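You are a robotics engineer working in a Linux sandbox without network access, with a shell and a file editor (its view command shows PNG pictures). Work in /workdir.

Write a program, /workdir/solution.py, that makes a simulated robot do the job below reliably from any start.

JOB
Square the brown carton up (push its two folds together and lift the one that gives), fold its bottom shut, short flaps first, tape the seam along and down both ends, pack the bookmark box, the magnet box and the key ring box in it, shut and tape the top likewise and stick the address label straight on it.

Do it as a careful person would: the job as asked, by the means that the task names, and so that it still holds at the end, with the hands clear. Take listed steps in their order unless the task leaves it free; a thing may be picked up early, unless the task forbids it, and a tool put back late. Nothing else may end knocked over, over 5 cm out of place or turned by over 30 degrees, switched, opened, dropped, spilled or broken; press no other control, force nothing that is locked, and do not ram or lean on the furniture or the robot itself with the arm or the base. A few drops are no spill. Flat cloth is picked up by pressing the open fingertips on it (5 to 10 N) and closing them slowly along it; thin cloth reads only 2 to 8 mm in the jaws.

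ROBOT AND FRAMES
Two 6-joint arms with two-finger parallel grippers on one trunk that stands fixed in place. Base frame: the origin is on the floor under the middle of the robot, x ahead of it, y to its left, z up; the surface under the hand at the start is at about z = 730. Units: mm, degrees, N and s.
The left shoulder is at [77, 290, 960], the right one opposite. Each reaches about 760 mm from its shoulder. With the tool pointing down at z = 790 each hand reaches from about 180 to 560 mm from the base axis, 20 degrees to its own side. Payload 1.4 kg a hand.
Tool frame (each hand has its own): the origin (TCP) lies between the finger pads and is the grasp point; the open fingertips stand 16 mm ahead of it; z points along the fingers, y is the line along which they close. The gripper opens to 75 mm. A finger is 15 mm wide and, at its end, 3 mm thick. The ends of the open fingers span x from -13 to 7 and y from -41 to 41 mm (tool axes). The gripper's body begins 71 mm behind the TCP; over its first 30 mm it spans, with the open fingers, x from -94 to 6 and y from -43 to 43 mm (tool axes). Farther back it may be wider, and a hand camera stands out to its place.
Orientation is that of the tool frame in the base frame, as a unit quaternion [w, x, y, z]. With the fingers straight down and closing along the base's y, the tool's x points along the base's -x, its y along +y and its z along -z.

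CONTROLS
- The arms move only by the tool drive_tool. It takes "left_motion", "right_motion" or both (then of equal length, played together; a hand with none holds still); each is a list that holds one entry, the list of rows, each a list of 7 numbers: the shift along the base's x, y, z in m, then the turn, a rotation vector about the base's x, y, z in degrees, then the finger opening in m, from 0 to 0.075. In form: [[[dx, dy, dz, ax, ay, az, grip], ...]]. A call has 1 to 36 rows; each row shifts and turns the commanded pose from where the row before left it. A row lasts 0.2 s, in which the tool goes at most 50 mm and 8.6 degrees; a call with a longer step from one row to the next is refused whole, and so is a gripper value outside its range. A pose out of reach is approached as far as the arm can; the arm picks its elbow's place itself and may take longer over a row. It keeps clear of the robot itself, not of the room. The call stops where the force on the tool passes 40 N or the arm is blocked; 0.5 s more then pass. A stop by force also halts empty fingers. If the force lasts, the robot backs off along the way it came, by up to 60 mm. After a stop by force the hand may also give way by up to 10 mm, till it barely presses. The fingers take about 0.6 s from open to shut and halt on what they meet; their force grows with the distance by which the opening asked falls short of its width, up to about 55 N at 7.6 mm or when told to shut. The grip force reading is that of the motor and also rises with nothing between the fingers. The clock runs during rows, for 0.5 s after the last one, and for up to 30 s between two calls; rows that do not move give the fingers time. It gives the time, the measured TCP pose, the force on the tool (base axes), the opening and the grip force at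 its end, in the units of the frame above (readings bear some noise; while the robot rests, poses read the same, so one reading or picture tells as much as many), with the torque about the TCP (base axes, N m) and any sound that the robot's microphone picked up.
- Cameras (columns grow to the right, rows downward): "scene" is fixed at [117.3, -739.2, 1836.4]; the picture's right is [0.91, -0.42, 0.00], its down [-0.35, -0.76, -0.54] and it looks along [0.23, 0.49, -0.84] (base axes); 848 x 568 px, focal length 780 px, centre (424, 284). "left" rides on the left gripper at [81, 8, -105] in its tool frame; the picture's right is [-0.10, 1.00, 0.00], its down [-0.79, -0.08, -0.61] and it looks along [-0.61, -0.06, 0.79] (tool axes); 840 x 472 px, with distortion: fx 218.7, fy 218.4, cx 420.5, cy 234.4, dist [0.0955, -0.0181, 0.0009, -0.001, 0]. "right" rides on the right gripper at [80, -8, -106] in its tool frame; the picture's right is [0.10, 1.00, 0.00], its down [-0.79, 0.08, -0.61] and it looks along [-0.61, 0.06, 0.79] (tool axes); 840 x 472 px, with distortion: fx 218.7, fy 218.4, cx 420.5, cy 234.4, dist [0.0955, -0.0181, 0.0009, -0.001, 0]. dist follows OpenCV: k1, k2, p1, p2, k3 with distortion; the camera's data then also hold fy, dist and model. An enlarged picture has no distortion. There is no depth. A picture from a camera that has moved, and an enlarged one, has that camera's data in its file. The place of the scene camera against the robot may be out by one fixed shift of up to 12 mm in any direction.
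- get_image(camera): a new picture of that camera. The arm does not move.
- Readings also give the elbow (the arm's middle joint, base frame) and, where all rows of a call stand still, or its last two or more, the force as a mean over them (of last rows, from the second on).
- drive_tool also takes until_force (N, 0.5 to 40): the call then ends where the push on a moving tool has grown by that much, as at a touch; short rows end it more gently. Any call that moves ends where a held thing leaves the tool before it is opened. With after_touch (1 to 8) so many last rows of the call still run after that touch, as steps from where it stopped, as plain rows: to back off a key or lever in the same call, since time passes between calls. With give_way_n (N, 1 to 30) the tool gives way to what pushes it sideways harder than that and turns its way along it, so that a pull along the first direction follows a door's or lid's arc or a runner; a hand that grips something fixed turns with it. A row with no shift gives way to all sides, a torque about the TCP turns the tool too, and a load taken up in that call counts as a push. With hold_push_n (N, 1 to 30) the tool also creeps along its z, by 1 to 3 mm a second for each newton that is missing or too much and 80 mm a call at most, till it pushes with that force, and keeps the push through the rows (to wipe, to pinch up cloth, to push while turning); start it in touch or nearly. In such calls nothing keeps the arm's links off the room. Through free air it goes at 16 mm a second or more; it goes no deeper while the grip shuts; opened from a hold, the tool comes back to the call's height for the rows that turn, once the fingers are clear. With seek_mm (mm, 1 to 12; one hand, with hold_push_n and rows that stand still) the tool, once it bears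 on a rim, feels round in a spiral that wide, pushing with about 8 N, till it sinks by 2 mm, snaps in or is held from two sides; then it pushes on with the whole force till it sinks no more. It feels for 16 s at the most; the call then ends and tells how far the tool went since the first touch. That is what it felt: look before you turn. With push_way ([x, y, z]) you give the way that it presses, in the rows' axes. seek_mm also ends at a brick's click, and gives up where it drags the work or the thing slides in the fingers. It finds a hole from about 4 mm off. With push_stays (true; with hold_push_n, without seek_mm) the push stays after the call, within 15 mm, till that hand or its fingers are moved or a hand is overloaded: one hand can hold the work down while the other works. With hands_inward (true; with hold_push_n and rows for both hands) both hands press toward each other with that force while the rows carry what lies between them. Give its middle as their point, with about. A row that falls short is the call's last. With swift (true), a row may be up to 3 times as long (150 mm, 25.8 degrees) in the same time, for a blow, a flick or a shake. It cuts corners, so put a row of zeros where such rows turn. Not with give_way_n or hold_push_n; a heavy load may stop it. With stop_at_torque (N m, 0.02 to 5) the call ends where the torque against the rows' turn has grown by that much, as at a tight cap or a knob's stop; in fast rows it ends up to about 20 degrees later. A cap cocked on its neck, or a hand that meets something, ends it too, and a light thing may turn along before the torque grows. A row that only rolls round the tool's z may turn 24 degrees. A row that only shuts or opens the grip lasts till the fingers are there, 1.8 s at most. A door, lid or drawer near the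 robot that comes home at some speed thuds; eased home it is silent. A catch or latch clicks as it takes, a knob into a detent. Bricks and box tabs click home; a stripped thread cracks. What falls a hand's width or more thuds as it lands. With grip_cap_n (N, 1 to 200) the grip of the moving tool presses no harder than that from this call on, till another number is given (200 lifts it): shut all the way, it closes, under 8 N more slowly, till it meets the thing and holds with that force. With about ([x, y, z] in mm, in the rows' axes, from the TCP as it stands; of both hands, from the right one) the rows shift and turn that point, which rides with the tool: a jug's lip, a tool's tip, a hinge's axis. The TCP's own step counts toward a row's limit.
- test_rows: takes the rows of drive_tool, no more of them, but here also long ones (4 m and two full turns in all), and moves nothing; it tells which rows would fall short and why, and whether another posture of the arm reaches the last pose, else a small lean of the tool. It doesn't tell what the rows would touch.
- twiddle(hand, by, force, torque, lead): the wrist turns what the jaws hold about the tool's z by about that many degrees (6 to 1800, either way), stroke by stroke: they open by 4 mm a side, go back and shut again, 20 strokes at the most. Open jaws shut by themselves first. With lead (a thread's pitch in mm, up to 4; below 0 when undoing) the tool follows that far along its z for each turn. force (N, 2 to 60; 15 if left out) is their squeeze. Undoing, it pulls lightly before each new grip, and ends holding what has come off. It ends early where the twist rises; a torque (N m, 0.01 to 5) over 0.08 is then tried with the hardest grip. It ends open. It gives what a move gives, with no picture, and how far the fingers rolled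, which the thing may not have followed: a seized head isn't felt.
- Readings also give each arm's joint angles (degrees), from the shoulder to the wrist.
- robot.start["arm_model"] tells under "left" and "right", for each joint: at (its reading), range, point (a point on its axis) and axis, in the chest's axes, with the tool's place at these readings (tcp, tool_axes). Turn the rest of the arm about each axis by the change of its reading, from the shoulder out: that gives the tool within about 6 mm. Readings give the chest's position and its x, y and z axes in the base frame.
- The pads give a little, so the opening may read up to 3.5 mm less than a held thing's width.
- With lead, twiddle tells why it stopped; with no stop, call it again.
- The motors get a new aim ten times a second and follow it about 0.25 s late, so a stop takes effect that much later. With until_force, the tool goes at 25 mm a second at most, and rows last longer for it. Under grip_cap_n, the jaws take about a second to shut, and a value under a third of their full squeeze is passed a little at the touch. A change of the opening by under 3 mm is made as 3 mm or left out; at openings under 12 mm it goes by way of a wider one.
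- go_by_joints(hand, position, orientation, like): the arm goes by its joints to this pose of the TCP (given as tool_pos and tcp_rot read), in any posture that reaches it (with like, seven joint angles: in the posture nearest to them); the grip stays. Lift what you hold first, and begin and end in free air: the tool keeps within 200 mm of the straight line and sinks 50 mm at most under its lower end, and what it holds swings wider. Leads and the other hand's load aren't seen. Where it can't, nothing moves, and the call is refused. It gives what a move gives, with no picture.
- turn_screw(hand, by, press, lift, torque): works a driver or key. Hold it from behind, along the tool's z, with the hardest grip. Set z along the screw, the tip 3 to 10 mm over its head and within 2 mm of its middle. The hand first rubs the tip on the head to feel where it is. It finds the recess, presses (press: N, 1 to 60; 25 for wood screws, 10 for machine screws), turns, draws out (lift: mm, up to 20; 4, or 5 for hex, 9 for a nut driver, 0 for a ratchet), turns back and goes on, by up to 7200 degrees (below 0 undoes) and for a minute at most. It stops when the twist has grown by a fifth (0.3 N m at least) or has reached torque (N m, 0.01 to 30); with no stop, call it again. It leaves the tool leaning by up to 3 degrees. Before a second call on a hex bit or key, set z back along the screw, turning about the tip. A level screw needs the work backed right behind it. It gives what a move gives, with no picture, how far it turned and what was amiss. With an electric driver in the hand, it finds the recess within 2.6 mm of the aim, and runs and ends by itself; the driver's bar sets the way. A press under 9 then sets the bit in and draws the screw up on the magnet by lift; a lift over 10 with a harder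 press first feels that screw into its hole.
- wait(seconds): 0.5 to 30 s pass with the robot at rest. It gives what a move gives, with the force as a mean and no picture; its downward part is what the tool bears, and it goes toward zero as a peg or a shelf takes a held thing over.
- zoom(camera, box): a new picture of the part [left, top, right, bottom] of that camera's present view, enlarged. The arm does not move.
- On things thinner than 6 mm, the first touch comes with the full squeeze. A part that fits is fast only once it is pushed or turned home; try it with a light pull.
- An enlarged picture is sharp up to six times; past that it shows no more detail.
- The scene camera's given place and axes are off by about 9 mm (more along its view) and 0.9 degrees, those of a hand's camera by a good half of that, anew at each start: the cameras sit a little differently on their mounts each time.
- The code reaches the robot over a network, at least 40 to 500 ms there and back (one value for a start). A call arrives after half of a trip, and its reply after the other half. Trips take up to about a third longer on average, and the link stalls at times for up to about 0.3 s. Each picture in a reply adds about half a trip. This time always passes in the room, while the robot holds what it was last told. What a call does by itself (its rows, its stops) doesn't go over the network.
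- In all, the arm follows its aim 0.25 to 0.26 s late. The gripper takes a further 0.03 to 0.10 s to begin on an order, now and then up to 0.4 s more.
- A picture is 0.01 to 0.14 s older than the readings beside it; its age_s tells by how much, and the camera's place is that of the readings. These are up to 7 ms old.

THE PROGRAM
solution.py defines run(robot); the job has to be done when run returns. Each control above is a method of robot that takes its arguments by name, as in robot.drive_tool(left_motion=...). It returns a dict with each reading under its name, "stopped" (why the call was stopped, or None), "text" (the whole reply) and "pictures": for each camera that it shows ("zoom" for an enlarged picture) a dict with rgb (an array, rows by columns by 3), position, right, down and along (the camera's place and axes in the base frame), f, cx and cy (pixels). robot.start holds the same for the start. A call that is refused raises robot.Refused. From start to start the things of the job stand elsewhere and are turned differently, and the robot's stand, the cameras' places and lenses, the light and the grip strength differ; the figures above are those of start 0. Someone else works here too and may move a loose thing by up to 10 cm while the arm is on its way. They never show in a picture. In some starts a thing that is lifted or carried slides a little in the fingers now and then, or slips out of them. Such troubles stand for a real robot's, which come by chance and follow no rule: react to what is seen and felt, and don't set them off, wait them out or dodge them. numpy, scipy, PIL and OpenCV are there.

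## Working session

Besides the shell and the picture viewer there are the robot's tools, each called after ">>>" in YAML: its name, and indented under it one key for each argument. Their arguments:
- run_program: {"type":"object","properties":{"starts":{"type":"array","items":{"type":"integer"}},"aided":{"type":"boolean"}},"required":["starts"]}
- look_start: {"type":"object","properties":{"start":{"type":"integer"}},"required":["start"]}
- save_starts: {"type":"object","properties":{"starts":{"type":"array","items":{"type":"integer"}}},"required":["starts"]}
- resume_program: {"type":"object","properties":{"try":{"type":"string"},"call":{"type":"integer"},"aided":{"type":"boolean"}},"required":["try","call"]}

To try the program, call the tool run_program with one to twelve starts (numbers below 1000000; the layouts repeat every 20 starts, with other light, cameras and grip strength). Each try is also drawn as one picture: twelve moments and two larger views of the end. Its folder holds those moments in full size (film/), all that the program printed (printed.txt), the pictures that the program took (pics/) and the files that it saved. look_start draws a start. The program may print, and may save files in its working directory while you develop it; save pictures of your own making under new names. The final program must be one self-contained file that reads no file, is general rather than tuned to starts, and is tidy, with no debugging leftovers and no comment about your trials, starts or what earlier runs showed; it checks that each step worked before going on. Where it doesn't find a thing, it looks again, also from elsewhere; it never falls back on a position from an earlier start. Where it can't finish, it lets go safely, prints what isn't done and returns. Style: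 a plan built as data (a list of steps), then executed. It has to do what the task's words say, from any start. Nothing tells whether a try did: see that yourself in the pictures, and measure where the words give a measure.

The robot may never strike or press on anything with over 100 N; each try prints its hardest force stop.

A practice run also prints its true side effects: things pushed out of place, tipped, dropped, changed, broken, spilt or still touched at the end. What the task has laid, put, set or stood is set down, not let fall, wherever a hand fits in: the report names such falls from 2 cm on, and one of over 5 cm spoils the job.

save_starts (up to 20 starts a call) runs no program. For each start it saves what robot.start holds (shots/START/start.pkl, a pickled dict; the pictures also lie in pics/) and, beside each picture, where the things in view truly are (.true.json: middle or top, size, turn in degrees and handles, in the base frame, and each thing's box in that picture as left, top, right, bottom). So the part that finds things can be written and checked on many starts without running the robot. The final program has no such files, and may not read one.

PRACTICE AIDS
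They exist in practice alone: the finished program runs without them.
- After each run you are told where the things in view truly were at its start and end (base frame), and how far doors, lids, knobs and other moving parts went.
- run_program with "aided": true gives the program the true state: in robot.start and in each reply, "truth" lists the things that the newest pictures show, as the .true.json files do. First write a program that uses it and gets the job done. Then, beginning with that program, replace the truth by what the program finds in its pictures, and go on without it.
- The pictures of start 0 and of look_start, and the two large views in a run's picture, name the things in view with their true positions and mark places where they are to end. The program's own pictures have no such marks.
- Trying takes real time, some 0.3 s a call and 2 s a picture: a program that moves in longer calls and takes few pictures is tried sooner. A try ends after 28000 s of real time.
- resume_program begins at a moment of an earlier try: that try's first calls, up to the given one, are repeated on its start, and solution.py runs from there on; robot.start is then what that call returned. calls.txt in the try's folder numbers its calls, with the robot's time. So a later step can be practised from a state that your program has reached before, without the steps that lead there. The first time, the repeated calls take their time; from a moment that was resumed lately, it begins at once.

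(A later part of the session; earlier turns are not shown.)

```bash
cd /workdir; cat fin/f_job.py; cat dev/q10.py dev/p602.py dev/bld dev/hook.py
```

```text
# ---------------------------------------------------------------- the job's state, and looking at it

CARTON, GUN, FEEDER, LABEL = "carton", "tape gun", "label feeder", "label"
PARK = {hand: Aim(vec(200, 500 * SIDE[hand], 1040), leaning(50 * SIDE[hand], 20), 75.0) for hand in HANDS}
HUES = {GUN: TEAL, **{name: hue for name, (_, hue) in BOXES.items()}}
GOOD_MATCH = 0.62
Load = namedtuple("Load", "name origin gap")
Load.__doc__ = "What a hand carries: its name, how it lay before, and how far it keeps the fingers apart."


def nearest_first(*offsets):
    """All combinations of the offsets, those from the start of each list first."""
    ranks = sorted(itertools.product(*(range(len(values)) for values in offsets)), key=norm)
    return [tuple(values[k] for values, k in zip(offsets, rank)) for rank in ranks]


def both_ways(step, count):
    return [0] + [sign * step * k for k in range(1, count + 1) for sign in (1, -1)]


def displacement(a, b):
    return float(np.linalg.norm(a.outline - replace(a, centre=b.centre, rotation=b.rotation).outline, axis=1).max())


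def choose(options, score, what, enough=25, least=2):
    option, margin = best(options, score, enough)
    if margin < least:
        raise Trouble(f"there is no room to {what}")
    return option


class Job:
    """What is known of the room, and the means to look at it."""

    def __init__(self, robot):
        self.rig = Rig(robot)
        self.things = self.rig.things
        self.things.update(unknown=Unknown(vec(0, 0, 0), np.eye(3)), table=Table(vec(100, 330, TABLE_Z), np.eye(3)))
        self.tints = self.gun_home = self.hold = None
        self.might_be = []  # how else the carton may lie or stand, while it is being turned over
        self.loads = {}  # by hand
        self.lost = {}  # for each thing that a hand has lost or missed, that hand
        self.slack = 0  # by how much more than usual two sightings may differ, where they keep differing
        self.fold_force = 17  # with which the flat carton's folds are pushed next
        self.crease_rise = -2.0  # by which the fingertip is then aimed above their crease
        self.holding = False  # whether the left hand keeps the long flaps down
        self.sealed = False  # whether one whole strip of tape lies over them
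        self.labelled = False

    @property
    def carton(self):
        return self.things[CARTON]

    @carton.setter
    def carton(self, carton):
        self.things[CARTON] = carton

    @contextmanager
    def supposing(self, name, thing):
        """For planning: the room with one thing elsewhere."""
        actual, self.things[name] = self.things[name], thing
        try:
            yield
        finally:
            self.things[name] = actual

    def space(self, thing, *without, overhang=15):
        """How far a thing would be from all others, and from hanging too far over the table's edge."""
        foot = thing.outline[thing.outline[:, 2] < thing.outline[:, 2].min() + 12]
        return min(gaps(thing.outline, self.rig.solids("table", *without)).min(),
                   overhang + 20 - self.things["table"].overhang(foot))

    def park(self, *hands):
        away = {hand: PARK[hand] for hand in hands if norm(self.rig[hand].aim.tcp - PARK[hand].tcp) > 20}
        self.rig.travel(away)

    def take(self, hand, name, aim, gap):
        """Notes that the hand has shut on a thing, which lies in it as if the hand were at the aim."""
        self.loads[hand] = Load(name, self.things.pop(name), gap)
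        self.rig[hand].cargo = self.loads[hand].origin.seen_from(aim)

    def leave(self, hand, place):
        """Notes that the hand's load now lies at that place, if that is of any concern."""
        name, self.rig[hand].cargo = self.loads.pop(hand).name, None
        self.things.update({name: place} if place else {})

    def sight_load(self, hand, cameras, turns=("roll", "pitch", "turn")):
        """Measures how the load lies in the hand, where it may have swung between the fingers."""
        arm, name = self.rig[hand], self.loads[hand].name
        views, here = [View(self.rig, camera) for camera in cameras], arm.here()
        fits = {swing: refine(arm.cargo.carried(replace(here, rotation=here.rotation @ ry(swing))), views, self.screens(name),
                              ("x", "y", "z", *turns)) for swing in both_ways(3, 4)}
        fit = fits[max(fits, key=lambda swing: fits[swing].match - 0.003 * abs(swing))]
        if fit.match < GOOD_MATCH:
            raise Trouble(f"the {name} can't be made out in the hand")
        arm.cargo = fit.thing.seen_from(here)

    def view_from(self, hand, eye, target):
        """Takes the camera to about the eye, with the target in plain sight."""
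        arm, solids, other = self.rig[hand], self.rig.solids(), self.rig[OTHER[hand]].bulk()

        def aims():
            for *shift, roll in nearest_first((0, -50, 50, -100, -160), both_ways(65, 2), (0, -50, 50, 100), both_ways(30, 3)):
                rotation = axes(target - eye - shift, SHOULDER[hand] - eye - 150 * UP) @ rz(roll) @ ry(9)
                yield Aim(eye + shift - rotation @ arm.model.mount_at, rotation, 75.0 if arm.cargo is None else 0.0)

        def score(aim, floor):
            q, margin = arm.solve(aim)
            return 3 * margin if 3 * margin <= max(floor, 0) else min(3 * margin, self.rig.clearance(hand, q, 75, solids, other))

        self.rig.travel({hand: choose(aims(), score, f"look with the {hand} hand", least=8)})
        return View(self.rig, hand)

    def screens(self, name):
        """What may hide a thing from the cameras."""
        held = [self.rig[hand].cargo.carried(self.rig[hand].here()) for hand, load in self.loads.items() if load.name != name]
        standing = [thing for other, thing in self.things.items() if other not in (name, "unknown", "table")]
        return ROBOT_BODY + [part for thing in standing + held for part in thing.blocks()]

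    def locate(self, name, views, spans, free):
        """Looks for a thing close to its last place. Other edges may look like its own, but then the colour is wrong."""
        fit = locate(self.things[name], views, self.screens(name), {**NEARBY, **(spans or {})}, free)
        mistaken = name in HUES and lacks_colour(fit.thing, HUES[name], views, self.tints, self.screens(name))
        return fit._replace(match=0) if mistaken else fit

    def search(self, name, views):
        """Looks for a thing widely round its last place, or, in many views, everywhere."""
        others, last = self.screens(name), self.things.get(name)
        if name == CARTON:
            if last is None:
                return find_flat_carton(views, others)
            return find_carton([last, *self.might_be], views, others)
        near = None if last is None or len(views) > 4 else last.centre
        if name in BOXES:
            floors = [TABLE_Z] + [TABLE_Z + 30] * int(last is not None and self.things["table"].overhang([last.centre]) > -100)
            fit = max((find_box(name, views, self.tints, others, near, floor) for floor in floors), key=worth)
            doubtful = last is not None and len(views) > 1 and 0 < fit.match < 0.85
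            return max(fit, find_fallen_box(fit.thing, views, others), key=worth) if doubtful else fit
        if name == GUN:
            return find_gun(views, self.tints, others)
        return find_feeder(views, self.tints, others, near)

    def accept(self, name, fit, doubt=0.0):
        """Notes a fit if it is good, and tells whether it was."""
        good = fit.match > GOOD_MATCH + doubt and fit.seen > 250
        if good:
            self.things[name] = fit.thing.facing(self.things[name].yaw) if name in BOXES and name in self.things else fit.thing
        return good

    def busy(self, hand):
        return hand in self.loads or self.rig[hand].cargo is not None or any(self.rig[hand].aim.push)

    def find(self, name, hand, free=(), spans=None, afresh=False):
        """Goes and looks at a thing, or at what is most like it, from more and more places until it is found."""
        if not self.busy(OTHER[hand]):
            self.park(OTHER[hand])
        views, centre = [], self.things[name].centre

        def sights():
            for turn, out, height, short in ((0, 170, 300, 0), (-50, 200, 280, 0), (50, 200, 280, 50), (0, 100, 350, 80)):
                away = unit(at_height(SHOULDER[hand] - centre, 0))
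                yield centre + out * rz(turn) @ away + height * UP, centre - short * away
            yield from SURVEYS[0][hand]

        doubts = (1 if name in self.lost else 0.14, 0.08, 0.04)  # one view can't tell how a fallen thing lies
        for (eye, target), doubt in itertools.zip_longest(sights(), doubts, fillvalue=0):
            views.append(self.view_from(hand, vec(*eye), vec(*target)))
            if not afresh and self.accept(name, self.locate(name, views, spans, free), doubt):
                return
            fit = self.search(name, views)
            if self.accept(name, fit, doubt):
                return
            if fit.seen and (name != CARTON or fit.match > 0.55):
                centre = fit.thing.centre
        raise Trouble(f"the {name} can't be found")

    def glance(self, name, hands, free=(), spans=None):
        """Looks at a thing from where the hands are. Tells whether it was seen near its last place."""
        views = [View(self.rig, hand) for hand in hands]
        fit = self.locate(name, views, spans, free)
        if fit.match < 0.8:
            wider = self.locate(name, views, {**(spans or {}), "x": 28, "y": 28, "yaw": 12}, free)
            fit = wider if wider.match > fit.match + 0.12 else fit
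        return self.accept(name, fit, -0.06 if name == CARTON and displacement(self.carton, fit.thing) < 9 else 0.02)

    def approach(self, name, goals, free=(), leeway=18):
        """Brings the hands up to a thing and makes sure that it still lies there."""
        goals = {hand: goals[hand] for hand in HANDS if hand in goals}
        before, leeway = self.things[name], leeway + self.slack
        try:
            self.rig.travel(goals)
        except Blocked:
            self.park(*(hand for hand in HANDS if hand in goals or not self.busy(hand)))
            self.rig.travel(goals)
        if not self.glance(name, goals, free):
            self.find(name, next(iter(goals)), free)
            if displacement(before, self.things[name]) < leeway:
                self.rig.travel(goals)
        if displacement(before, self.things[name]) >= leeway:
            raise Moved(f"the {name} has moved")


CALIBRATION_JOINTS = {
    LEFT: ((43, 43, 50, 55, 123, 38), (29, 35, 70, 34, 52, -52), (19, 31, 102, -16, 20, -9),
           (50, 19, 155, -75, 110, 84), (39, 35, 62, 70, 82, -76), (-57, 13, 134, 72, 27, 3),
           (20, 39, 60, 75, 67, 58), (94, 1, 152, -72, 158, -85), (15, -73, 146, 35, 65, 62)),
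    RIGHT: ((36, 42, 71, 76, 156, 94), (-35, 14, 153, -53, 30, 42), (-21, 35, 83, 66, 47, 43),
            (36, 39, 75, 78, 122, -21), (-18, 7, 115, 14, 38, -100), (32, 4, 155, -73, 121, 33),
            (57, 6, 151, -42, 158, -110), (37, 48, 45, 58, 111, 38), (32, -54, 165, -9, 123, 44))}
# Eyes and targets: a first round over the table, and a second for what that missed.
SURVEYS = ({LEFT: (((290, 230, 1090), (340, 170, 730)), ((420, 120, 1100), (580, 80, 760)), ((300, 60, 1090), (330, -30, 730))),
            RIGHT: (((300, -200, 1100), (360, -170, 730)), ((420, -300, 1100), (560, -250, 740)),
                    ((380, -500, 1090), (520, -560, 750)), ((260, -480, 1090), (300, -570, 730)))},
           {LEFT: (((260, 60, 1060), (220, 90, 730)), ((400, 280, 1080), (560, 120, 760)), ((380, -20, 1100), (480, -60, 730))),
            RIGHT: (((260, -330, 1080), (260, -280, 730)), ((380, -120, 1100), (500, -40, 730)),
                    ((330, -640, 1060), (440, -620, 750)))})
LEVEL_SPREAD = vec(0.5, 0.5, 6)  # of the frame's roll, pitch and height


def look_round(job, sights, hand):
    views = [job.view_from(hand, vec(*eye), vec(*target)) for eye, target in sights[hand]]
    job.park(hand)
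    return views


def reframe(job, views, tilt, shift):
    """Tilts and shifts the frame in which the arms are reckoned. The things stay at their heights."""
    def anew(point):
        return TABLE_Z * UP + tilt @ (point - TABLE_Z * UP) + shift

    for hand, arm in job.rig.arms.items():
        arm.model = replace(arm.model, shift=anew(SHOULDER[hand] + arm.model.shift) - SHOULDER[hand], tilt=tilt @ arm.model.tilt)
        arm.aim = arm.here()
    for name, thing in job.things.items():
        job.things[name] = thing.placed(anew(thing.centre), thing.yaw)
    for view in views:
        view.place(job.rig)


def level(job, views, names):
    """Levels the frame on the named things, which all stand on the table."""
    rows, rises = [], []
    for name in names:
        thing = job.things[name]
        seen = refine(thing, views, job.screens(name), ("x", "y", "z", "yaw")).thing
        job.things[name] = thing.placed(seen.centre, seen.yaw)
        rows.append(vec(*np.radians([seen.centre[1], -seen.centre[0]]), 1) * LEVEL_SPREAD)
        rises.append(seen.centre[2] - thing.centre[2])
    rows, weights = np.array(rows), np.ones(len(rows))
    for _ in range(10):
        values = np.linalg.solve(rows.T * weights @ rows + np.eye(3), rows.T * weights @ rises)
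        weights = 1 / (1 + ((rises - rows @ values) / 2) ** 2)
    roll, pitch, rise = values * LEVEL_SPREAD
    reframe(job, views, spin((-roll, -pitch, 0)), -rise * UP)


def survey(job):
    """Calibrates the arms on the table and the leaflet, and finds all things of the job."""
    rig, views, overview = job.rig, [], []
    job.park(*HANDS)
    for hand in HANDS:
        for joints in CALIBRATION_JOINTS[hand]:
            rig.travel({hand: Aim(*forward(hand, vec(*joints)), 75.0)})
            views.append(View(rig, hand))
        overview += look_round(job, SURVEYS[0], hand)
    views += overview
    leaflet, match, _ = find_leaflet(views[::2], calibrate(rig, views))
    if match < GOOD_MATCH:
        raise Trouble("the leaflet can't be made out")
    job.things["leaflet"], job.tints = replace(leaflet, centre=at_height(leaflet.centre, TABLE_Z)), table_tints(views)
    level(job, views, ["leaflet"])
    names = missing = [FEEDER, *BOXES, GUN, CARTON]
    for sights in (*SURVEYS[1:], None):
        missing = [name for name in missing if not job.accept(name, job.search(name, overview))]
        if missing and sights is None:
            raise Trouble(f"the {' and the '.join(missing)} can't be found")
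        if missing:
            overview += [view for hand in HANDS for view in look_round(job, sights, hand)]
    level(job, views, ["leaflet", *names])
    plate = locate(Plate(vec(0, 0, 0), np.eye(3)), views, [], {"x": 21}, ["z"])
    reframe(job, views, np.eye(3), vec(-plate.thing.centre[0] * (plate.match > GOOD_MATCH), 0, 0))
    table = find_table(views, job.screens("table"))
    if table.match < GOOD_MATCH:
        raise Trouble("the table's edges can't be made out")
    job.things["table"] = table.thing
    del job.things["unknown"]
from dry3 import *
mod._log=open(os.devnull,'w')
import time
L=[]
_l,_s=mod.lead_by_flap,mod.steer
def l(job,o,st): L.append('T'+o[0][0]+o[1][0]+str(round(min(m for _,m in steering_tools(job,st(job.carton)[-1]).values())))); return _l(job,o,st)
def s(job,t): L.append('S'+str(round(min(m for _,m in steering_tools(job,t).values())))); return _s(job,t)
mod.lead_by_flap,mod.steer=l,s
for r in ('118_start602','118_start606','112_start501','112_start504'):
  o=[]
  for x,y,yaw in ((290,-200,67),(270,-190,45),(340,-250,75),(300,-150,88),(520,-250,15),(380,-330,-40),(300,-250,-70)):
    job=upgrade(obj(r,'state16')); m=job.rig.robot=Mock(job); job.carton=job.carton.placed(vec(x,y,0),yaw); L.clear()
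    if job.space(job.carton,CARTON,overhang=90)<0: o.append('-'); continue
    t=time.time()
    try: bring_before(job); o.append(f'{m.calls}c {time.time()-t:.0f}s '+' '.join(L))
    except Trouble as e: o.append(str(e)[:50]+' '.join(L))
  print(r,o)
  for st in ('state06','state17'):
    job=upgrade(obj(r,st)); m=job.rig.robot=Mock(job)
    print([flap_hold(job,[s_],spread(s_,job.carton)) for s_ in ('far','near')]); job.carton=job.carton.creasing(*HANDS); fold_shorts(job)

def PATCH(job):
    rig = job.rig; rig.take_reading(rig.robot.start)
    for h in HANDS:
        rig[h].sent = rig[h].read_pose(); rig[h].trim = np.zeros(6); rig[h].aim = rig[h].here().gripping(75.0)
    job.carton = job.carton.placed(vec(300, -200, 0), 60)
    job.find(CARTON, RIGHT, afresh=True)
def bent_before(job):
    bring_before(job)
    if not globals().get('BENT'):
        st = lambda c: [c.folded(near=a) for a in (10, 22, 10, 6)]
        lead_by_flap(job, flap_hold(job, ['near'], st(job.carton))[0], st); globals()['BENT'] = 1
        job.carton = job.carton.folded(near=0)
PLAN[16] = Step(PLAN[16].words, bent_before)
#!/usr/bin/env python3
"""bld final | bld [from=RUN:STEP] [stop=STEP] [tries=N] [dev files]"""
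import sys,glob,zlib,base64,os,py_compile
src=''.join(open(f).read() for f in sorted(glob.glob('/workdir/fin/[a-z]_*.py'))); o=dict(a.split('=') for a in sys.argv[1:] if '=' in a)
if sys.argv[1:]!=['final']:
    src+='\n\n'
    if 'from' in o:
        r,k=o['from'].split(':'); d=glob.glob(f'/workdir/runs/{r}' if '_' in r else f'/workdir/runs/{r}*')[0]; f=glob.glob(f'{d}/state{int(k):02d}_*.pkl')[0]; call=int(f[:-4].split('_')[-1])
        src+=f'RESUME=({int(k)},{base64.b64encode(zlib.compress(open(f,"rb").read()))!r},{call})\n'; print('resume',os.path.basename(d),call)
    if 'stop' in o: src+=f'STOP={o["stop"]}\n'
    if 'tries' in o: src+=f'DEV_TRIES={o["tries"]}\n'
    for f in ['hook.py']+[a for a in sys.argv[1:] if '=' not in a]: src+=open('/workdir/dev/'+f).read()
open('/workdir/solution.py','w').write(src); py_compile.compile('/workdir/solution.py',doraise=True)


# ======================= DEV HOOKS =======================
import pickle, time, base64, zlib, traceback, copy, builtins, sys, types
np.set_printoptions(precision=1, suppress=True, linewidth=200)
_log = open('log.txt', 'w')
def log(*a): builtins.print(*a, file=_log, flush=True)
class Spy:
    def __init__(s, rb):
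        s.rb, s.start, s.Refused, s.n, s.truth, s.r, s.pics = rb, rb.start, rb.Refused, 0, {}, rb.start, 0
        s.note(rb.start)
    def note(s, r):
        for t in r.get('truth', []): s.truth[t['name'].replace('brown carton ', '')] = t
    def __getattr__(s, name):
        def call(**k):
            r = getattr(s.rb, name)(**k); s.n += 1; s.note(r)
            if name in ('get_image', 'zoom'): s.pics += 1; return r
            s.r = r
            extra = [(l if 'out of reach' in l else l.split(';')[0][:110]) for l in r['text'].split('\n') if l and not l.startswith(('stops so far', 'left_', 'right_', 'time_s', 'chest', 'left joints', 'right joints'))]
            f = sys._getframe(1); names = []
            while f:
                if f.f_code.co_name not in ('send', '<lambda>', 'run', '<module>', 'follow') and 'solution' in f.f_code.co_filename: names.append(f'{f.f_code.co_name}:{f.f_lineno}' if f.f_code.co_name not in ('move', 'travel', 'grip', 'settle', 'feel_down') else f.f_code.co_name[0])
                f = f.f_back
            hs = [h for h in HANDS if h + '_motion' in k]
            def true(h):
                q = vec(*r[h + '_joint angles'])[[0, 1, 3, 4, 5, 6]]; p, R = RIG[0][h].pose(q + RIG[0][h].model.error(q))
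                if h == RIGHT and names[1:] and names[1].split(':')[0] in ('roll', 'climb'): c = RIG[0].things[CARTON]; return (p + R @ RIG[0][h].cargo.at(*GUN_ROLLER) - c.at(0, 0, 52.7)) @ c.rotation
                return p + R @ TIP
            def lag(h):
                if norm(r[h + '_contact_force']) < 7: return ''
                return ' d' + str(np.round(RIG[0][h].sent[0] + 1000 * np.sum(k[h + '_motion'][0], 0)[:3] - r[h + '_tool_pos']).astype(int).tolist())
            log(f'#{s.n}', '/'.join([n for n in names if len(n) > 1][:1] + [n for n in names if len(n) == 1][-1:]), *[f'{h[0].upper()}{true(h).round().astype(int).tolist()} F{np.round(r[h + "_contact_force"]).astype(int).tolist()} g{r[h + "_finger_gap"]:.0f}{lag(h)}'.replace(', ', ',') for h in hs], s.state(), *(['>>'] + extra if extra else []))
            return r
        return call
    def state(s):
        T = s.truth; f = lambda n: (f'{T[n]["now"]:.0f}' if n in T else '?')
        o = (f'c{np.round(s.carton()[0]).astype(int).tolist()}'.replace(', ', ',') + ' w' + f('left wall') if 'left wall' in T else '') + ''.join(' ' + e[0] + ':' + ','.join(f(f'{a} {e} flap') for a in ('left', 'right', 'front', 'back')) for e in ('bottom', 'top') if 'left wall' in T)
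        o = o.replace('-0,', '0,').replace('-0 ', '0 ')
        if o == getattr(s, 'last', None): return ''
        s.last = o; return o
    def carton(s):
        T = s.truth
        if 'right wall' in T: return ((vec(*T['left wall']['centre']) + T['right wall']['centre']) / 2,)
        return (vec(*T['left wall']['centre']),)
RIG = []; SPY = []; _views = open('views.pkl', 'wb')
_rig_init, _view_init = Rig.__init__, View.__init__
def _ri(self, robot): _rig_init(self, robot); RIG[:] = [self]
def _vi(self, rig, hand):
    _view_init(self, rig, hand); self.number = SPY[0].pics
    pickle.dump(dict({k: v for k, v in self.__dict__.items() if k not in ('rgb', 'free_range')}, truth=dict(SPY[0].truth), call=SPY[0].n), _views); _views.flush()
Rig.__init__, View.__init__ = _ri, _vi
class Pk(pickle.Pickler):
    def persistent_id(s, o):
        if isinstance(o, Spy): return 'robot'
        if isinstance(o, View): return 'view'
        if o is _Job: return 'class _Job'
        if isinstance(o, type) and globals().get(o.__name__) is o and o.__module__ not in ('builtins', 'numpy'): return 'class ' + o.__name__
class Un(pickle.Unpickler):
    def persistent_load(s, i): return SPY[0] if i == 'robot' else None if i == 'view' else globals()[i[6:]]
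def dump(o, name):
    with open(name, 'wb') as f: Pk(f).dump(o)
def undump(b):
    import io
    return Un(io.BytesIO(b)).load()
def upgrade(job):
    for k, v in dict(hold=None, labelled=False, fold_force=17, holding=False, sealed=False, loads={}, lost={}, slack=0, might_be=[], crease_rise=-2.0).items(): job.__dict__.setdefault(k, v)
    job.lost = dict(job.lost)
    return job
_sight = Job.sight_load
def _sl(self, hand, cameras, *more):
    arm = self.rig[hand]; a = arm.cargo; name = self.loads[hand].name
    if not globals().get('DRY'): dump(self, f'load{SPY[0].pics + len(cameras):03d}.pkl')
    try: _sight(self, hand, cameras, *more)
    finally:
        b = arm.cargo; p = GUN_ROLLER if name == GUN else vec(0, 0, 0); T = SPY[0].truth if SPY[0] else {}
        log(f'  load {name.split()[0]} p{SPY[0] and SPY[0].pics} shift{(b.at(*p) - a.at(*p)).round(1).tolist()} turn{turn_of(a.rotation.T @ b.rotation).round(1).tolist()}', truth_error(name, b.carried(arm.here()), T))
Job.sight_load = _sl
def spy(robot): SPY[:] = [Spy(robot)]; return SPY[0]
_accept = Job.accept
def truth_error(name, thing, T):
    try:
        if name == CARTON:
            W = np.array([T[n + ' wall']['centre'] for n in ('left', 'right', 'back') if n + ' wall' in T], float)
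            M = np.array([thing.at(*thing.wall(s)[0]) for s in SIDES]); E = M[cdist(W, M).argmin(1)] - W
            return f'err{E.mean(0).round().astype(int).tolist()}~{np.abs(E - E.mean(0)).max():.0f} sh{thing.shear:.0f} fl{np.round(thing.flaps).astype(int).tolist()}'
        t = T[{GUN: 'teal tape gun', FEEDER: 'address label', LABEL: 'address label'}.get(name, name)]
        return f'err{(thing.centre - t["centre"]).round().astype(int).tolist()} {wrap(thing.yaw - t["yaw"], 0, 90):.1f}'
    except Exception as e: return '?'
def _acc(self, name, fit, *a):
    ok = _accept(self, name, fit, *a); t = fit.thing
    log(f'  see {name.split()[0]} p{SPY[0].pics} m{fit.match:.2f}/{fit.seen} {t.centre.round().astype(int).tolist()} y{t.yaw:.0f} {truth_error(name, t, SPY[0].truth)}'.replace(', ', ','), '' if ok else 'REJECTED')
    if not globals().get('DRY'): dump(dict(name=name, fit=fit, things=self.things, pics=SPY[0].pics, models={h: self.rig[h].model for h in HANDS}), f'fit{SPY[0].pics:03d}.pkl') if SPY[0].pics > 25 or RESUME else None
    return ok
Job.accept = _acc
RESUME = globals().get('RESUME'); STOP = globals().get('STOP', 999); TRIES = globals().get('DEV_TRIES', TRIES)
def print(*a): log('PRINT', *a)
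_attempt, _run, _Job = attempt, run, Job
def attempt(job, step):
    if job.rig.heard: log('HEARD', *job.rig.heard); job.rig.heard.clear()
    k = [id(s) for s in PLAN].index(id(step)); first = RESUME[0] if RESUME else 0
    if k < first or k > STOP: return True
    t = time.process_time(); log(f'== {k} {step.words}')
    try: ok = _attempt(job, step)
    except Exception: log(traceback.format_exc()[-900:]); raise
    log(f'== {k} {"done" if ok else "FAILED"} call {SPY[0].n + (RESUME[2] if RESUME else 0)} cpu {time.process_time() - t:.0f}')
    if ok: dump(job, f'state{k + 1:02d}_{SPY[0].n + (RESUME[2] if RESUME else 0)}.pkl')
    return ok
def run(robot):
    global Job
    robot = spy(robot)
    if RESUME:
        job = undump(zlib.decompress(base64.b64decode(RESUME[1]))); RIG[:] = [job.rig]; Job = lambda robot: job; upgrade(job)
        if globals().get('PATCH'): PATCH(job)
    _run(robot)
```

```bash
cd /workdir; grep -n "def tip_at" -A6 fin/b_rig.py; grep -n "def feel_down" -A22 fin/b_rig.py; grep -n "def ease" -A32 fin/b_rig.py; grep -n "def pushing" -A4 fin/b_rig.py; grep -n "class HemmedIn" -B12 -A10 fin/a_geometry.py; grep -n "def between" -A8 fin/*.py; grep -n "on_top\|free_places\|SLIDE_LAG" fin/*.py; cat dev/ed.py; cat dev/dry3.py
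```

```text
56:def tip_at(point, rotation, grip=0.0, at=TIP):
57-    return Aim(point - rotation @ at, rotation, grip, at=at)
58-
59-
60-def balls(hand, links, grip, cargo=None):
61-    """The bulk of an arm, as rows of x, y, z and radius."""
62-    finger = FINGER + (0, grip / 2, 0, 0)
301:    def feel_down(self, hand, depth, force=4):
302-        """Lowers the hand to a touch and gives the aim there."""
303-        if not self.move({hand: self[hand].aim.up(-depth)}, speed=4, touch=force):
304-            raise Trouble(f"the {hand} hand found nothing under it")
305-        return self[hand].aim
306-
307-    # -- moves through free air
308-
309-    def clearance(self, hand, q, grip, solids, other):
310-        own = self[hand].bulk(q, grip)
311-        return min(self[hand].room(q, grip, own, solids), apart(own, other) - ARMS_APART)
312-
313-    def ease(self, moments, without=(), floor=-math.inf):
314-        """The least margin over some moments, in mm to anything; a degree to a joint's limit counts as 3.
315-
316-        A moment is a dict of aims by hand. Under "at" it may have a thing that the fingertips work on:
317-        to that and to the table, the fingers may come the nearer the nearer their tips are. Under
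318-        "cargo" it may have what the hands hold, by hand.
319-        """
320-        least, solved = math.inf, []
321-        for moment in moments:
322-            joints = {}
323-            for hand in moment.keys() & HANDS:
313:    def ease(self, moments, without=(), floor=-math.inf):
314-        """The least margin over some moments, in mm to anything; a degree to a joint's limit counts as 3.
315-
316-        A moment is a dict of aims by hand. Under "at" it may have a thing that the fingertips work on:
317-        to that and to the table, the fingers may come the nearer the nearer their tips are. Under
318-        "cargo" it may have what the hands hold, by hand.
319-        """
320-        least, solved = math.inf, []
321-        for moment in moments:
322-            joints = {}
323-            for hand in moment.keys() & HANDS:
324-                joints[hand], margin = self[hand].solve(moment[hand])
325-                least = min(least, 3 * margin if margin > 0 else margin - 200)
326-                if least <= floor or joints[hand] is None:
327-                    return least
328-            solved.append((moment, joints))
329-        solids, table = self.solids("table", *without), self.things["table"].blocks()
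330-        for moment, joints in solved:
331-            worked, bulks = stacked(table + (moment["at"].blocks() if "at" in moment else [])), []
332-            for hand, q in joints.items():
333-                aim, cargo = moment[hand], moment.get("cargo", {}).get(hand)
334-                own = balls(hand, self[hand].model.links(q), aim.grip, cargo)
335-                depth = np.linalg.norm(((own[:, :3] - aim.tcp) @ aim.rotation - TIP)[:, ::2], axis=1)
336-                depth[TOOL_BALLS:len(own) - ARM_BALLS] = 0
337-                close = (gaps(own[:, :3], worked).min(0) - own[:, 3]) * np.maximum(1, 90 / np.maximum(depth, 1))
338-                give = self[hand].give(q, aim) if any(aim.push) else 0.0
339-                least = min(least, close[depth > 26].min(), self[hand].room(q, aim.grip, own, solids, give))
340-                bulks.append(balls(hand, self[hand].model.links(q + give), aim.grip, cargo) if any(aim.push) else own)
341-            for a, b in itertools.permutations(bulks, 2):
342-                least = min(least, apart(a, b), apart(a[-ARM_BALLS:], b) - ARMS_APART)
343-            if least <= floor:
344-                break
345-        return least
46:    def pushing(self, force):
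47-        return replace(self, push=np.asarray(force, float))
48-
49-    def toward(self, other, share):
50-        def mix(a, b):
27-class Trouble(Exception):
28-    """A step did not go as it should."""
29-
30-
31-class Blocked(Trouble):
32-    """There is no way to a goal."""
33-
34-
35-class Moved(Trouble):
36-    """A thing is not where the step was planned for."""
37-
38-
39:class HemmedIn(Trouble):
40-    """One of the named boxes has to be slid into the open before the step can go on."""
41-
42-    def __init__(self, message, names):
43-        super().__init__(message)
44-        self.names = names
45-
46-
47-# ---------------------------------------------------------------- geometry
48-
49-def vec(*values):
fin/h_open.py:21:def between(a, b, count):
fin/h_open.py-22-    """Places on the way from one place of a thing to another, which is the last."""
fin/h_open.py-23-    return [b.placed(a.centre + (b.centre - a.centre) * share, a.yaw + wrap(b.yaw - a.yaw) * share)
fin/h_open.py-24-            for share in np.arange(1, count + 1) / count]
fin/h_open.py-25-
fin/h_open.py-26-
fin/h_open.py-27-def swung(shear):
fin/h_open.py-28-    """How far the lying carton's right fold has come from where it lay flat."""
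fin/h_open.py-29-    c, s = cos_sin(shear)
fin/g_clear.py:8:SLIDE_LAG = 6  # by which a box trails the fingertips that slide it
fin/g_clear.py:189:def free_places(job, name, room):
fin/g_clear.py:202:def on_top(box, along, tool):
fin/g_clear.py:210:    return job.rig.ease([{hand: on_top(box, along, tool).up(up)} for box in stages for up in (0, 35)], [name], floor)
fin/g_clear.py:219:    return ((name, place, *hold) for place in itertools.islice(free_places(job, name, room), 10) for hold in holds)
fin/g_clear.py:229:    job.approach(name, {hand: on_top(job.things[name], along, tool).up(35)})
fin/g_clear.py:230:    rig.move({hand: on_top(job.things[name], along, tool).up(20)})
fin/g_clear.py:234:    there = touch.moved(shift + SLIDE_LAG * unit(shift))
import os
def sub(f,a,b):
    f=f if '/' in f else '/workdir/fin/'+[n for n in sorted(os.listdir('/workdir/fin')) if n.startswith(f)][0]
    s=open(f).read(); assert s.count(a)==1,(f,s.count(a),a); open(f,'w').write(s.replace(a,b))
"""dry3.py FIRST LAST LAYOUTS... : plans steps on a mock from the surveyed state"""
import sys; sys.path.insert(0,'/workdir/dev')
from off import *
import time,traceback,io
mod.DRY=True; mod.print=print=builtins.print
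AUDIT=os.environ.get('A')
class Mock:
    class Refused(Exception): pass
    def __init__(s,job): s.job=job; s.rows=0; s.calls=0; s.n=0; s.pics=0; s.truth={}; s.worst={}; s.step=0
    def drive_tool(s,**k):
        rig=s.job.rig; r={**rig[LEFT].reading,**rig[RIGHT].reading,'stopped':None,'text':''}; s.calls+=1
        for h in HANDS:
            if h+'_motion' not in k: continue
            rows=k[h+'_motion'][0]; p,R=rig[h].sent; s.rows+=len(rows); assert 0<len(rows)<=36
            if k.get('until_force') in (4,5,6): rows=rows[:max(1,len(rows)//2)]; r['stopped']="as much as was asked; on the row's line"
            for w in rows:
                assert norm(w[:3])<.0501 and norm(w[3:6])<8.61 and 0<=w[6]<=.075,w
                p=p+np.array(w[:3])*1000; R=spin(w[3:6])@R; r[h+'_finger_gap']=w[6]*1000
                if AUDIT: s.audit(h,p,R,w[6]*1000)
            if r[h+'_finger_gap']==0:
                f=sys._getframe(); r[h+'_finger_gap']=rig[h].gap() if rig[h].cargo is not None else 3
                while f:
                    if f.f_code.co_name=='pick_box': r[h+'_finger_gap']=f.f_locals['box'].size[1]-2
                    if f.f_code.co_name=='pick_gun': r[h+'_finger_gap']=22
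                    f=f.f_back
            q,m=inverse(h,p,R); x,y,z,w=Rotation.from_matrix(R).as_quat()
            r.update({h+'_tool_pos':p,h+'_tcp_rot':[w,x,y,z],h+'_joint angles':np.insert(q,2,0)})
        return r
    def audit(s,h,p,R,g):
        arm=s.job.rig[h]; q,m=inverse(h,p,R); m=min(m,(q-LIMITS[:,0]).min(),(LIMITS[:,1]-q).min()); f=sys._getframe(); names=[]
        while f: names.append(f.f_code.co_name); f=f.f_back
        where=next(n for n in names if n not in('audit','drive_tool','send','move','grip','settle','follow','travel','brace','feel_down','<genexpr>','park','view_from','find','approach'))
        def note(k,v):
            if v<s.worst.get((s.step,h[0],k),(99,))[0]: s.worst[s.step,h[0],k]=(v,where)
        if m<0: note('lim',m)
        own=arm.bulk(q+arm.model.error(q),g if g or arm.cargo is None else arm.gap())
        rd=balls(h,chain(h,q),g)[:-5]
        v=(gaps(rd[:,:3],OWN_BODY)-rd[:,3]).min()
        if v<2: note('body',v)
        for name,t in s.job.things.items():
            if name in('table',CARTON) or (name==GUN and {'pick_gun','set_down'}&set(names)) or (name==FEEDER and {'reach_label','peel_label'}&set(names)) or (name in BOXES and ({'pick_box','set_down','lower_into_carton'}&set(names) or s.step>15)): continue
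            b=t.blocks()
            if not b: continue
            v=(gaps(own[:-5,:3],stacked(b))-own[:-5,3]).min()
            if v<4: note(name.split()[-1 if name not in BOXES else 0],v)
    def wait(s,**k): return {**s.job.rig[LEFT].reading,**s.job.rig[RIGHT].reading,'stopped':None,'text':''}
mod.lacks_colour=lambda *a: False
class NoView:
    def __init__(s,rig,hand): rig.robot.pics+=1
mod.View=NoView; mod.locate=lambda t,*a,**k: Fit(t,1,1000); mod.refine=mod.locate; Job.accept=mod._accept; Job.sight_load=mod._sight; Rig.settle=lambda *a:None
def _roll(job,stops,steady=None):
    job.rig.heard.append("rip")
    for stop in stops: job.rig.move({RIGHT: roller_aim(job.rig[RIGHT].cargo, job.carton, stop)}, speed=8, turn=4)
mod.bare=lambda *a:0; mod.roll=_roll; mod.climb=lambda job:_roll(job,[Stop(-125,15,2,RIGHT_END,3.5)])
_cmd=Arm.command; Arm.command=lambda a,aim:_cmd(a,aim.pushing(NO_PUSH)); _tq=Arm.loaded_joints; Arm.loaded_joints=lambda a:a.read_joints()-a.model.flex*a.torques(a.read_joints(),a.aim.pushing(NO_PUSH))
_route=Rig.route
def route(rig,hand,goal,solids,*a):
    q=rig[hand].solve(goal)[0]
    if AUDIT and q is not None:
        own=rig[hand].bulk(q,goal.grip); v=(gaps(own[:-5,:3],solids)-own[:-5,3]).min(); k=(rig.robot.step,hand[0],'goal')
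        if v<rig.robot.worst.get(k,(6,))[0]: rig.robot.worst[k]=(v,sys._getframe(3).f_code.co_name)
    return _route(rig,hand,goal,solids,*a)
Rig.route=route
mod.catch_folds=lambda job,stop,fold: vec(0,0,0)
_choose=mod.choose; CH=[]
def choose(options,score,what,enough=25,least=2):
    t=time.process_time(); o,m=best(options,score,enough)
    if not what.startswith('look') or m<least: CH.append(f'{"".join(w[0] for w in what.split())}:{m:.0f}'+(f'@{o.centre[0]:.0f},{o.centre[1]:.0f},{o.yaw:.0f}' if isinstance(o,Thing) else f'={o}' if isinstance(o,(int,float)) else '')+(f'({time.process_time()-t:.0f}s)' if time.process_time()-t>4 else ''))
    if m<least: raise Trouble('no room to '+what)
    return o
mod.choose=choose
def surveyed(n):
    f=sorted(g for g in glob.glob('/workdir/runs/*/state01_*.pkl') if int(g.split('start')[1].split('/')[0])%20==n and int(g.split('/')[3][:3])>=72)
    if f: return undump(open(f[-1],'rb').read())
    job=obj('072_start6','state01'); T=true_things(n); th=job.things
    if os.path.exists(f'/tmp/off/things{n}.pkl'):
        L=undump(open(f'/tmp/off/things{n}.pkl','rb').read())
        for t in L:
            name={Feeder:FEEDER,Carton:CARTON,Gun:GUN,Table:'table',Leaflet:'leaflet'}.get(type(t)) or next(k for k in BOXES if BOXES[k][0]==tuple(t.size))
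            th[name]=t
        return job
if __name__=='__main__':
  first,last=int(sys.argv[1]),int(sys.argv[2])
  for n in map(int,sys.argv[3:] or range(20)):
    job=surveyed(n) if first==1 else undump(open(f'/tmp/off/dry{n}_{first}.pkl','rb').read()) if os.path.exists(f'/tmp/off/dry{n}_{first}.pkl') else None
    if job is None: continue
    m=job.rig.robot=Mock(upgrade(job)); CH.clear(); t=time.process_time(); res='ok'
    for k in range(first,last+1):
        if os.path.exists(f'/tmp/off/dry{n}_{k+1}.pkl'): os.remove(f'/tmp/off/dry{n}_{k+1}.pkl')
    for k in range(first,last+1):
        m.step=k
        try: PLAN[k].action(job,*PLAN[k].arguments)
        except Exception as e:
            res=f'FAIL {k} {e!r:.90} '+' '.join(f'{f.name}:{f.lineno}' for f in traceback.extract_tb(e.__traceback__)[1:][-4:]); job.rig.robot=None; dump(job,f'/tmp/off/fail{n}.pkl'); break
        job.rig.robot=None; dump(job,f'/tmp/off/dry{n}_{k+1}.pkl'); job.rig.robot=m
    print(n,res,f'{m.calls}c {m.pics}p {time.process_time()-t:.0f}s',*(CH if os.environ.get('V') or res!='ok' else []),*(f'[{k[0]}{k[1]} {k[2]} {v[0]:.0f} {v[1]}]' for k,v in m.worst.items()),flush=True)
```

```bash
cd /workdir; cat runs/120_start608/printed.txt; tail -25 runs/120_start608/calls.txt | cut -c1-150; ls runs/120_start608/pics | tail -8; ls runs | tail -30
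```

```text
Trying to pack the key ring box: stopped in row 8 (left hand): the held thing left the tool.
Trying to tape the top: stopped in row 17 (right hand): the held thing left the tool.
Trying to tape the top: there is no room to move the tape gun.
Trying to tape the top: there is no room to move the tape gun.
Trying to tape the top: there is no room to move the tape gun.
Trying to tape the top: there is no room to move the tape gun.
Trying to tape the top: there is no room to move the tape gun.
Trying to tape the top: there is no room to move the tape gun.
Trying to tape the top: there is no room to move the tape gun.
Not done: tape the top; check the top's tape; stick the label on; press it down; check the label; put the tape gun back; take the hands clear.
645 1188.2 s get_image
646 1194.8 s wait
647 1197.7 s drive_tool
648 1199.5 s drive_tool
649 1199.7 s get_image
650 1203.1 s drive_tool
651 1203.3 s get_image
652 1210.0 s wait
653 1212.9 s drive_tool
654 1214.8 s drive_tool
655 1215.0 s get_image
656 1219.1 s drive_tool
657 1219.2 s get_image
658 1225.7 s wait
659 1227.9 s drive_tool
660 1230.2 s drive_tool
661 1230.4 s get_image
662 1233.8 s drive_tool
663 1233.9 s get_image
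664 1240.7 s wait
665 1243.7 s drive_tool
666 1246.6 s drive_tool
667 1251.0 s drive_tool
668 1251.8 s drive_tool
669 1255.1 s drive_tool
712_right.json
712_right.png
714_right.json
714_right.png
718_right.json
718_right.png
720_right.json
720_right.png
113_start538
114_start538
115_start540
115_start541
115_start543
115_start545
115_start546
115_start548
115_start551
115_start559
116_start545
117_start600
117_start601
117_start602
117_start603
117_start604
117_start605
117_start606
117_start607
118_start602
118_start606
119_start602
120_start608
120_start609
120_start610
120_start611
120_start612
120_start613
120_start614
120_start615
```

```bash
cd /workdir/dev; cp -r ../fin ../w/fin_120; cat > /tmp/e.py <<'EOF'
import sys; sys.path.insert(0,'/workdir/dev')
from ed import sub
import re
sub('a','"""One of the named boxes has to be slid into the open before the step can go on."""','"""One of the named things has to be slid to where a hand can take it before the step can go on."""')
sub('d','''    def swatch(self):
        """Rows of points that have its colour: on its top."""''','''    def top_spots(self):
        """Where fingertips can bear on it: at its middle, and toward its ends."""
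        return [self.at(along * (self.size[0] / 2 - 17), 0, self.size[2] / 2) for along in (0, -1, 1)]

    def swatch(self):
        """Rows of points that have its colour: on its top."""''')
sub('d','''    def swatch(self):
        """A row of points that have its colour: along its handle."""''','''    def top_spots(self):
        """Where fingertips can bear on its roll."""
        if self.over == ON_RIM:
            return [self.at(*GUN_HUB) + 53 * UP]
        return [self.at(*GUN_HUB) + (x, y, 27) for x, y in ((0, 0), (-30, 0), (0, 30), (0, -30))]

    def swatch(self):
        """A row of points that have its colour: along its handle."""''')
f='/workdir/fin/g_clear.py'; s=open(f).read()
i,j=s.index('def free_places'),s.index('def clear_boxes')
s=s[:i]+s[j:]
s=s.replace('SLIDE_LAG = 6  # by which a box trails the fingertips that slide it\n','')
s=s.replace('raise Trouble("there is no room to move the tape gun")','raise HemmedIn("there is no room to move the tape gun", [GUN])')
s+='''

# -- sliding what can't be taken where it lies

SLIDE_LAG = 6  # by which a thing trails the fingertips that slide it


def within_grasp(job, name, place):
    if name == GUN:
        return any(gun_ease(job, place, grasp, 9) > 9 for grasp in gun_grasps(place) if grasp.along < -60)
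    return any(any(box_grasps(job, hand, name, place, 9)) for hand in HANDS)


def free_places(job, name, room):
    """The places that a thing can be slid to, where it has that much room and a hand can take it."""
    thing, table = job.things[name], job.things["table"]
    tight, step = min(job.space(thing, name), 8) - 2, 40 if name == GUN else 25
    for x, y in nearest_first(both_ways(step, 7), both_ways(step, 7))[1:]:
        place = thing.placed(thing.centre + (x, y, 0), thing.yaw)
        if (job.space(place, name, overhang=room) > room
                and {table.level(point) for point in place.outline} == {table.level(thing.centre)}
                and all(job.space(stage, name) > tight for stage in between(thing, place, 8))
                and within_grasp(job, name, place)):
            yield place


def on_top(thing, spot, tool):
    return tip_at(thing.top_spots()[spot] + 2 * UP, tool)


def sliding_ease(job, slide, floor):
    name, place, hand, spot, tool = slide
    stages = [job.things[name], *(between(job.things[name], place, 3) if place else ())]
    other = {OTHER[hand]: job.rig[OTHER[hand]].aim} if job.busy(OTHER[hand]) else {}
    return job.rig.ease([{hand: on_top(stage, spot, tool).up(up), **other} for stage in stages for up in (0, 35)], [name], floor)


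def slides(job, name, room):
    """Ways to slide a thing. Fingers that are tilted much farther would not touch it with their pads."""
    thing = job.things[name]
    poses = nearest_first(both_ways(30, 4), (15, 0, 30, -15, -30), both_ways(25, 2), range(len(thing.top_spots())))
    holds = [(hand, spot, rz(heading(thing.centre - SHOULDER[hand]) + turn) @ rx(lean) @ leaning(0, tilt))
             for turn, tilt, lean, spot in poses for hand in HANDS if not job.busy(hand)]
    holds = [hold for hold in holds if sliding_ease(job, (name, None, *hold), 2) > 2]
    return ((name, place, *hold) for place in itertools.islice(free_places(job, name, room), 10) for hold in holds)


def slide_free(job, names):
    """Slides one of these things, which no hand can get round, into the open under the fingertips; or else a box beside it."""
    rig, hemmed = job.rig, stacked([part for name in names for part in job.things[name].blocks()])
    beside = [name for name in BOXES if name in job.things and gaps(job.things[name].outline, hemmed).min() < 40]
    ways = (slide for name in dict.fromkeys([*names, *beside]) for slide in slides(job, name, 16 if name in names else 46))
    name, place, hand, spot, tool = choose(ways, partial(sliding_ease, job), f"slide the {names[0]} free", enough=12)
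    if not job.busy(OTHER[hand]):
        job.park(OTHER[hand])
    job.approach(name, {hand: on_top(job.things[name], spot, tool).up(35)})
    rig.move({hand: on_top(job.things[name], spot, tool).up(20)})
    rig.settle(hand)
    touch = rig.feel_down(hand, 40, 5)
    shift = at_height(place.centre - job.things[name].centre, 0)
    there = touch.moved(shift + SLIDE_LAG * unit(shift))
    press, drag = -max(5, 3 * place.weight) * UP, 1.5 * place.weight * unit(shift)
    rig.move(*({hand: aim} for aim in (touch.pushing(press), touch.pushing(press + drag), there.pushing(press + drag))), speed=8)
    job.things[name] = place
    rig.move({hand: there}, {hand: there.up(35)})
    job.find(name, hand)
'''
s=s.replace('''def gun_aim(gun, grasp):''','''def gun_grasps(gun):
    """The grasps for which the handle is far enough above the table."""
    return [grasp for grasp in GUN_GRASPS if gun.at(grasp.along, -17, 0)[2] > TABLE_Z + 25]


def gun_aim(gun, grasp):''')
s=s.replace('''    grasps = [(grasp, leeway + gun_ease(job, gun, grasp, 2 - leeway)) for grasp in GUN_GRASPS
              if gun.at(grasp.along, -17, 0)[2] > TABLE_Z + 25]''','''    grasps = [(grasp, leeway + gun_ease(job, gun, grasp, 2 - leeway)) for grasp in gun_grasps(gun)]''')
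open(f,'w').write(s)
EOF
python3 /tmp/e.py; ./bld final; grep -n "def best" -A16 ../fin/a_geometry.py; grep -n "^def tape" -B2 -A50 ../fin/j_tape.py; ls ../runs/119_start602 | grep state; ls ../runs/115_start545 | grep state
```

```text
146:def best(options, score, enough=math.inf):
147-    """The best option and its score; score(option, floor) may give up below the floor."""
148-    winner, floor = None, -math.inf
149-    for option in options:
150-        value = score(option, floor)
151-        if value > floor:
152-            winner, floor = option, value
153-            if floor >= enough:
154-                break
155-    return winner, floor
156-
157-
158-# ---------------------------------------------------------------- kinematics
159-
160-SHOULDER = {LEFT: vec(60, 300, 960), RIGHT: vec(60, -300, 960)}
161-LIMITS = np.array([[-148, 173], [-88, 118], [2, 175], [-88, 88], [2, 178], [-118, 118]], float)
162-STIFFNESS = vec(300, 300, 280, 17, 15, 12)  # N m per radian, of the motors
143-
144-
145:def tape(job):
146-    rig = job.rig
147-    if not job.sealed:
148-        if not job.holding:
149-            hold_flaps(job)
150-        ready_gun(job)
151-        pick_gun(job, WORKING_GRASP)
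152-        rig.move({RIGHT: rig[RIGHT].aim.up(80)}, speed=15)
153-        rig.travel({RIGHT: roller_aim(rig[RIGHT].cargo, job.carton, BESIDE)}, speed=30)
154-        rig.settle(RIGHT)
155-        job.sight_load(RIGHT, HANDS)
156-        lay_tape(job)
157-        put_back(job, RIGHT)
158-
159-
160-def bare(carton, views, face, spots):
161-    """How many of the spots on a face are seen to look no different from the card on either side of them."""
162-    points = np.array([[carton.at(*spot) + across * carton.rotation[:, 0] for spot in spots] for across in (7, -7, 45, -45)])
163-    contrast = np.full(len(spots), -np.inf)
164-    for view in views:
165-        colours, valid = view.sample(view.colours(), points)
166-        valid = valid.all(0) & (unit(view.centre - points[0]) @ carton.rotation @ face < -0.2)
167-        difference = np.linalg.norm((colours[:2] - colours[2:].mean(0)) * (0.25, 1, 0.4), axis=-1).min(0)
168-        contrast[valid] = np.maximum(contrast, difference)[valid]
169-    return int((np.isfinite(contrast) & (contrast < 0.04)).sum())
170-
171-
172-def check_tape(job):
173-    """Looks at the strip. Where part of it is missing, the seam is taped again."""
174-    tape(job)
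175-    views = view_ends(job)
176-    faces = {"top": (TOP, [(0, along, 52.7) for along in range(-96, 97, 6)]),
177-             **{f"{hand} end": (face, [(0, 113.4 * SIDE[hand], height) for height in range(40, 15, -4)])
178-                for hand, face in ((LEFT, LEFT_END), (RIGHT, RIGHT_END))}}
179-    missing = [name for name, face in faces.items() if bare(job.carton, views, *face) > 1]
180-    if missing or not job.carton.taped:
181-        job.sealed = False
182-        raise Trouble(f"tape is missing on the {' and the '.join(missing or ['flaps'])}")
state14_493.pkl
state15_568.pkl
state16_606.pkl
state17_632.pkl
state18_689.pkl
state19_735.pkl
state20_800.pkl
state21_806.pkl
state01_71.pkl
state02_107.pkl
state03_128.pkl
state04_189.pkl
state05_204.pkl
state06_218.pkl
state07_235.pkl
state08_280.pkl
state09_357.pkl
state10_364.pkl
state11_396.pkl
state12_419.pkl
state13_437.pkl
state14_480.pkl
state15_528.pkl
state16_571.pkl
state17_585.pkl
state18_602.pkl
state19_650.pkl
```

```bash
cd /workdir/dev; python3 - <<'EOF'
from ed import sub
sub('g','''    other = {OTHER[hand]: job.rig[OTHER[hand]].aim} if job.busy(OTHER[hand]) else {}
''','')
sub('g',', **other} for stage','} for stage')
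EOF
./bld final; cat > q14.py <<'EOF'
from dry3 import *
mod._log=open(os.devnull,'w')
import time
r=sys.argv[1]; rng=np.random.default_rng(int(sys.argv[2])); n=0
while n<int(sys.argv[3]):
    job=upgrade(obj(r,'state19')); m=job.rig.robot=Mock(job)
    x,y,yaw,over=rng.uniform(440,720),rng.uniform(-680,-380),rng.uniform(-180,180),rng.choice([0,0,0,-90,180])
    if n==0: x,y,yaw,over=590,-470,130,0
    g=resting_gun(vec(x,y,0),yaw,over); job.things[GUN]=g
    if job.space(g,GUN,overhang=40)<-3:
        n+=(n==0); continue
    if gun_move(job,g,[g])[1]>2: 
        n+=(n==0); continue
    n+=1; t=time.time(); o=[]
    for k in range(3):
        try:
            ready_gun(job); o.append('OK'); break
        except HemmedIn as e:
            try: CH.clear(); slide_free(job,e.names); o.append(f'{CH[0]}->{job.things[GUN].centre[:2].round()}')
            except Trouble as e: o.append('X '+str(e)[:40]+str(CH)); break
        except Trouble as e: o.append(str(e)[:50]); break
    print(round(x),round(y),round(yaw),over,'hub',round(norm((g.at(*GUN_HUB)-SHOULDER[RIGHT])[:2])),*o,f'{m.calls}c {time.time()-t:.0f}s',flush=True)
EOF
(timeout 400 python3 q14.py 119_start602 1 14 > /tmp/o1 2>&1 &  timeout 400 python3 q14.py 115_start545 2 14 > /tmp/o2 2>&1; wait); cat /tmp/o1 /tmp/o2
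```

```text
Traceback (most recent call last):
  File "/workdir/dev/q14.py", line 10, in <module>
    if job.space(g,GUN,overhang=40)<-3:
       ~~~~~~~~~^^^^^^^^^^^^^^^^^^^
  File "/tmp/off/solution.py", line 1692, in space
    foot = thing.outline[thing.outline[:, 2] < thing.outline[:, 2].min() + 12]
           ^^^^^^^^^^^^^
  File "/tmp/off/solution.py", line 999, in outline
    points = [np.linspace(a, b, 2 + int(norm(b - a) / 30)) for a, b in self.edges()]
                                                                       ~~~~~~~~~~^^
  File "/tmp/off/solution.py", line 1187, in edges
    return face + back * (self.over == ON_RIM) + cuboid(-88.5, -17, 64, 10, -17, 17)
                  ~~~~~^~~~~~~~~~~~~~~~~~~~~~~
TypeError: can't multiply sequence by non-int of type 'numpy.bool'
Traceback (most recent call last):
  File "/workdir/dev/q14.py", line 10, in <module>
    if job.space(g,GUN,overhang=40)<-3:
       ~~~~~~~~~^^^^^^^^^^^^^^^^^^^
  File "/tmp/off/solution.py", line 1692, in space
    foot = thing.outline[thing.outline[:, 2] < thing.outline[:, 2].min() + 12]
           ^^^^^^^^^^^^^
  File "/tmp/off/solution.py", line 999, in outline
    points = [np.linspace(a, b, 2 + int(norm(b - a) / 30)) for a, b in self.edges()]
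                                                                       ~~~~~~~~~~^^
  File "/tmp/off/solution.py", line 1187, in edges
    return face + back * (self.over == ON_RIM) + cuboid(-88.5, -17, 64, 10, -17, 17)
                  ~~~~~^~~~~~~~~~~~~~~~~~~~~~~
TypeError: can't multiply sequence by non-int of type 'numpy.bool'
```

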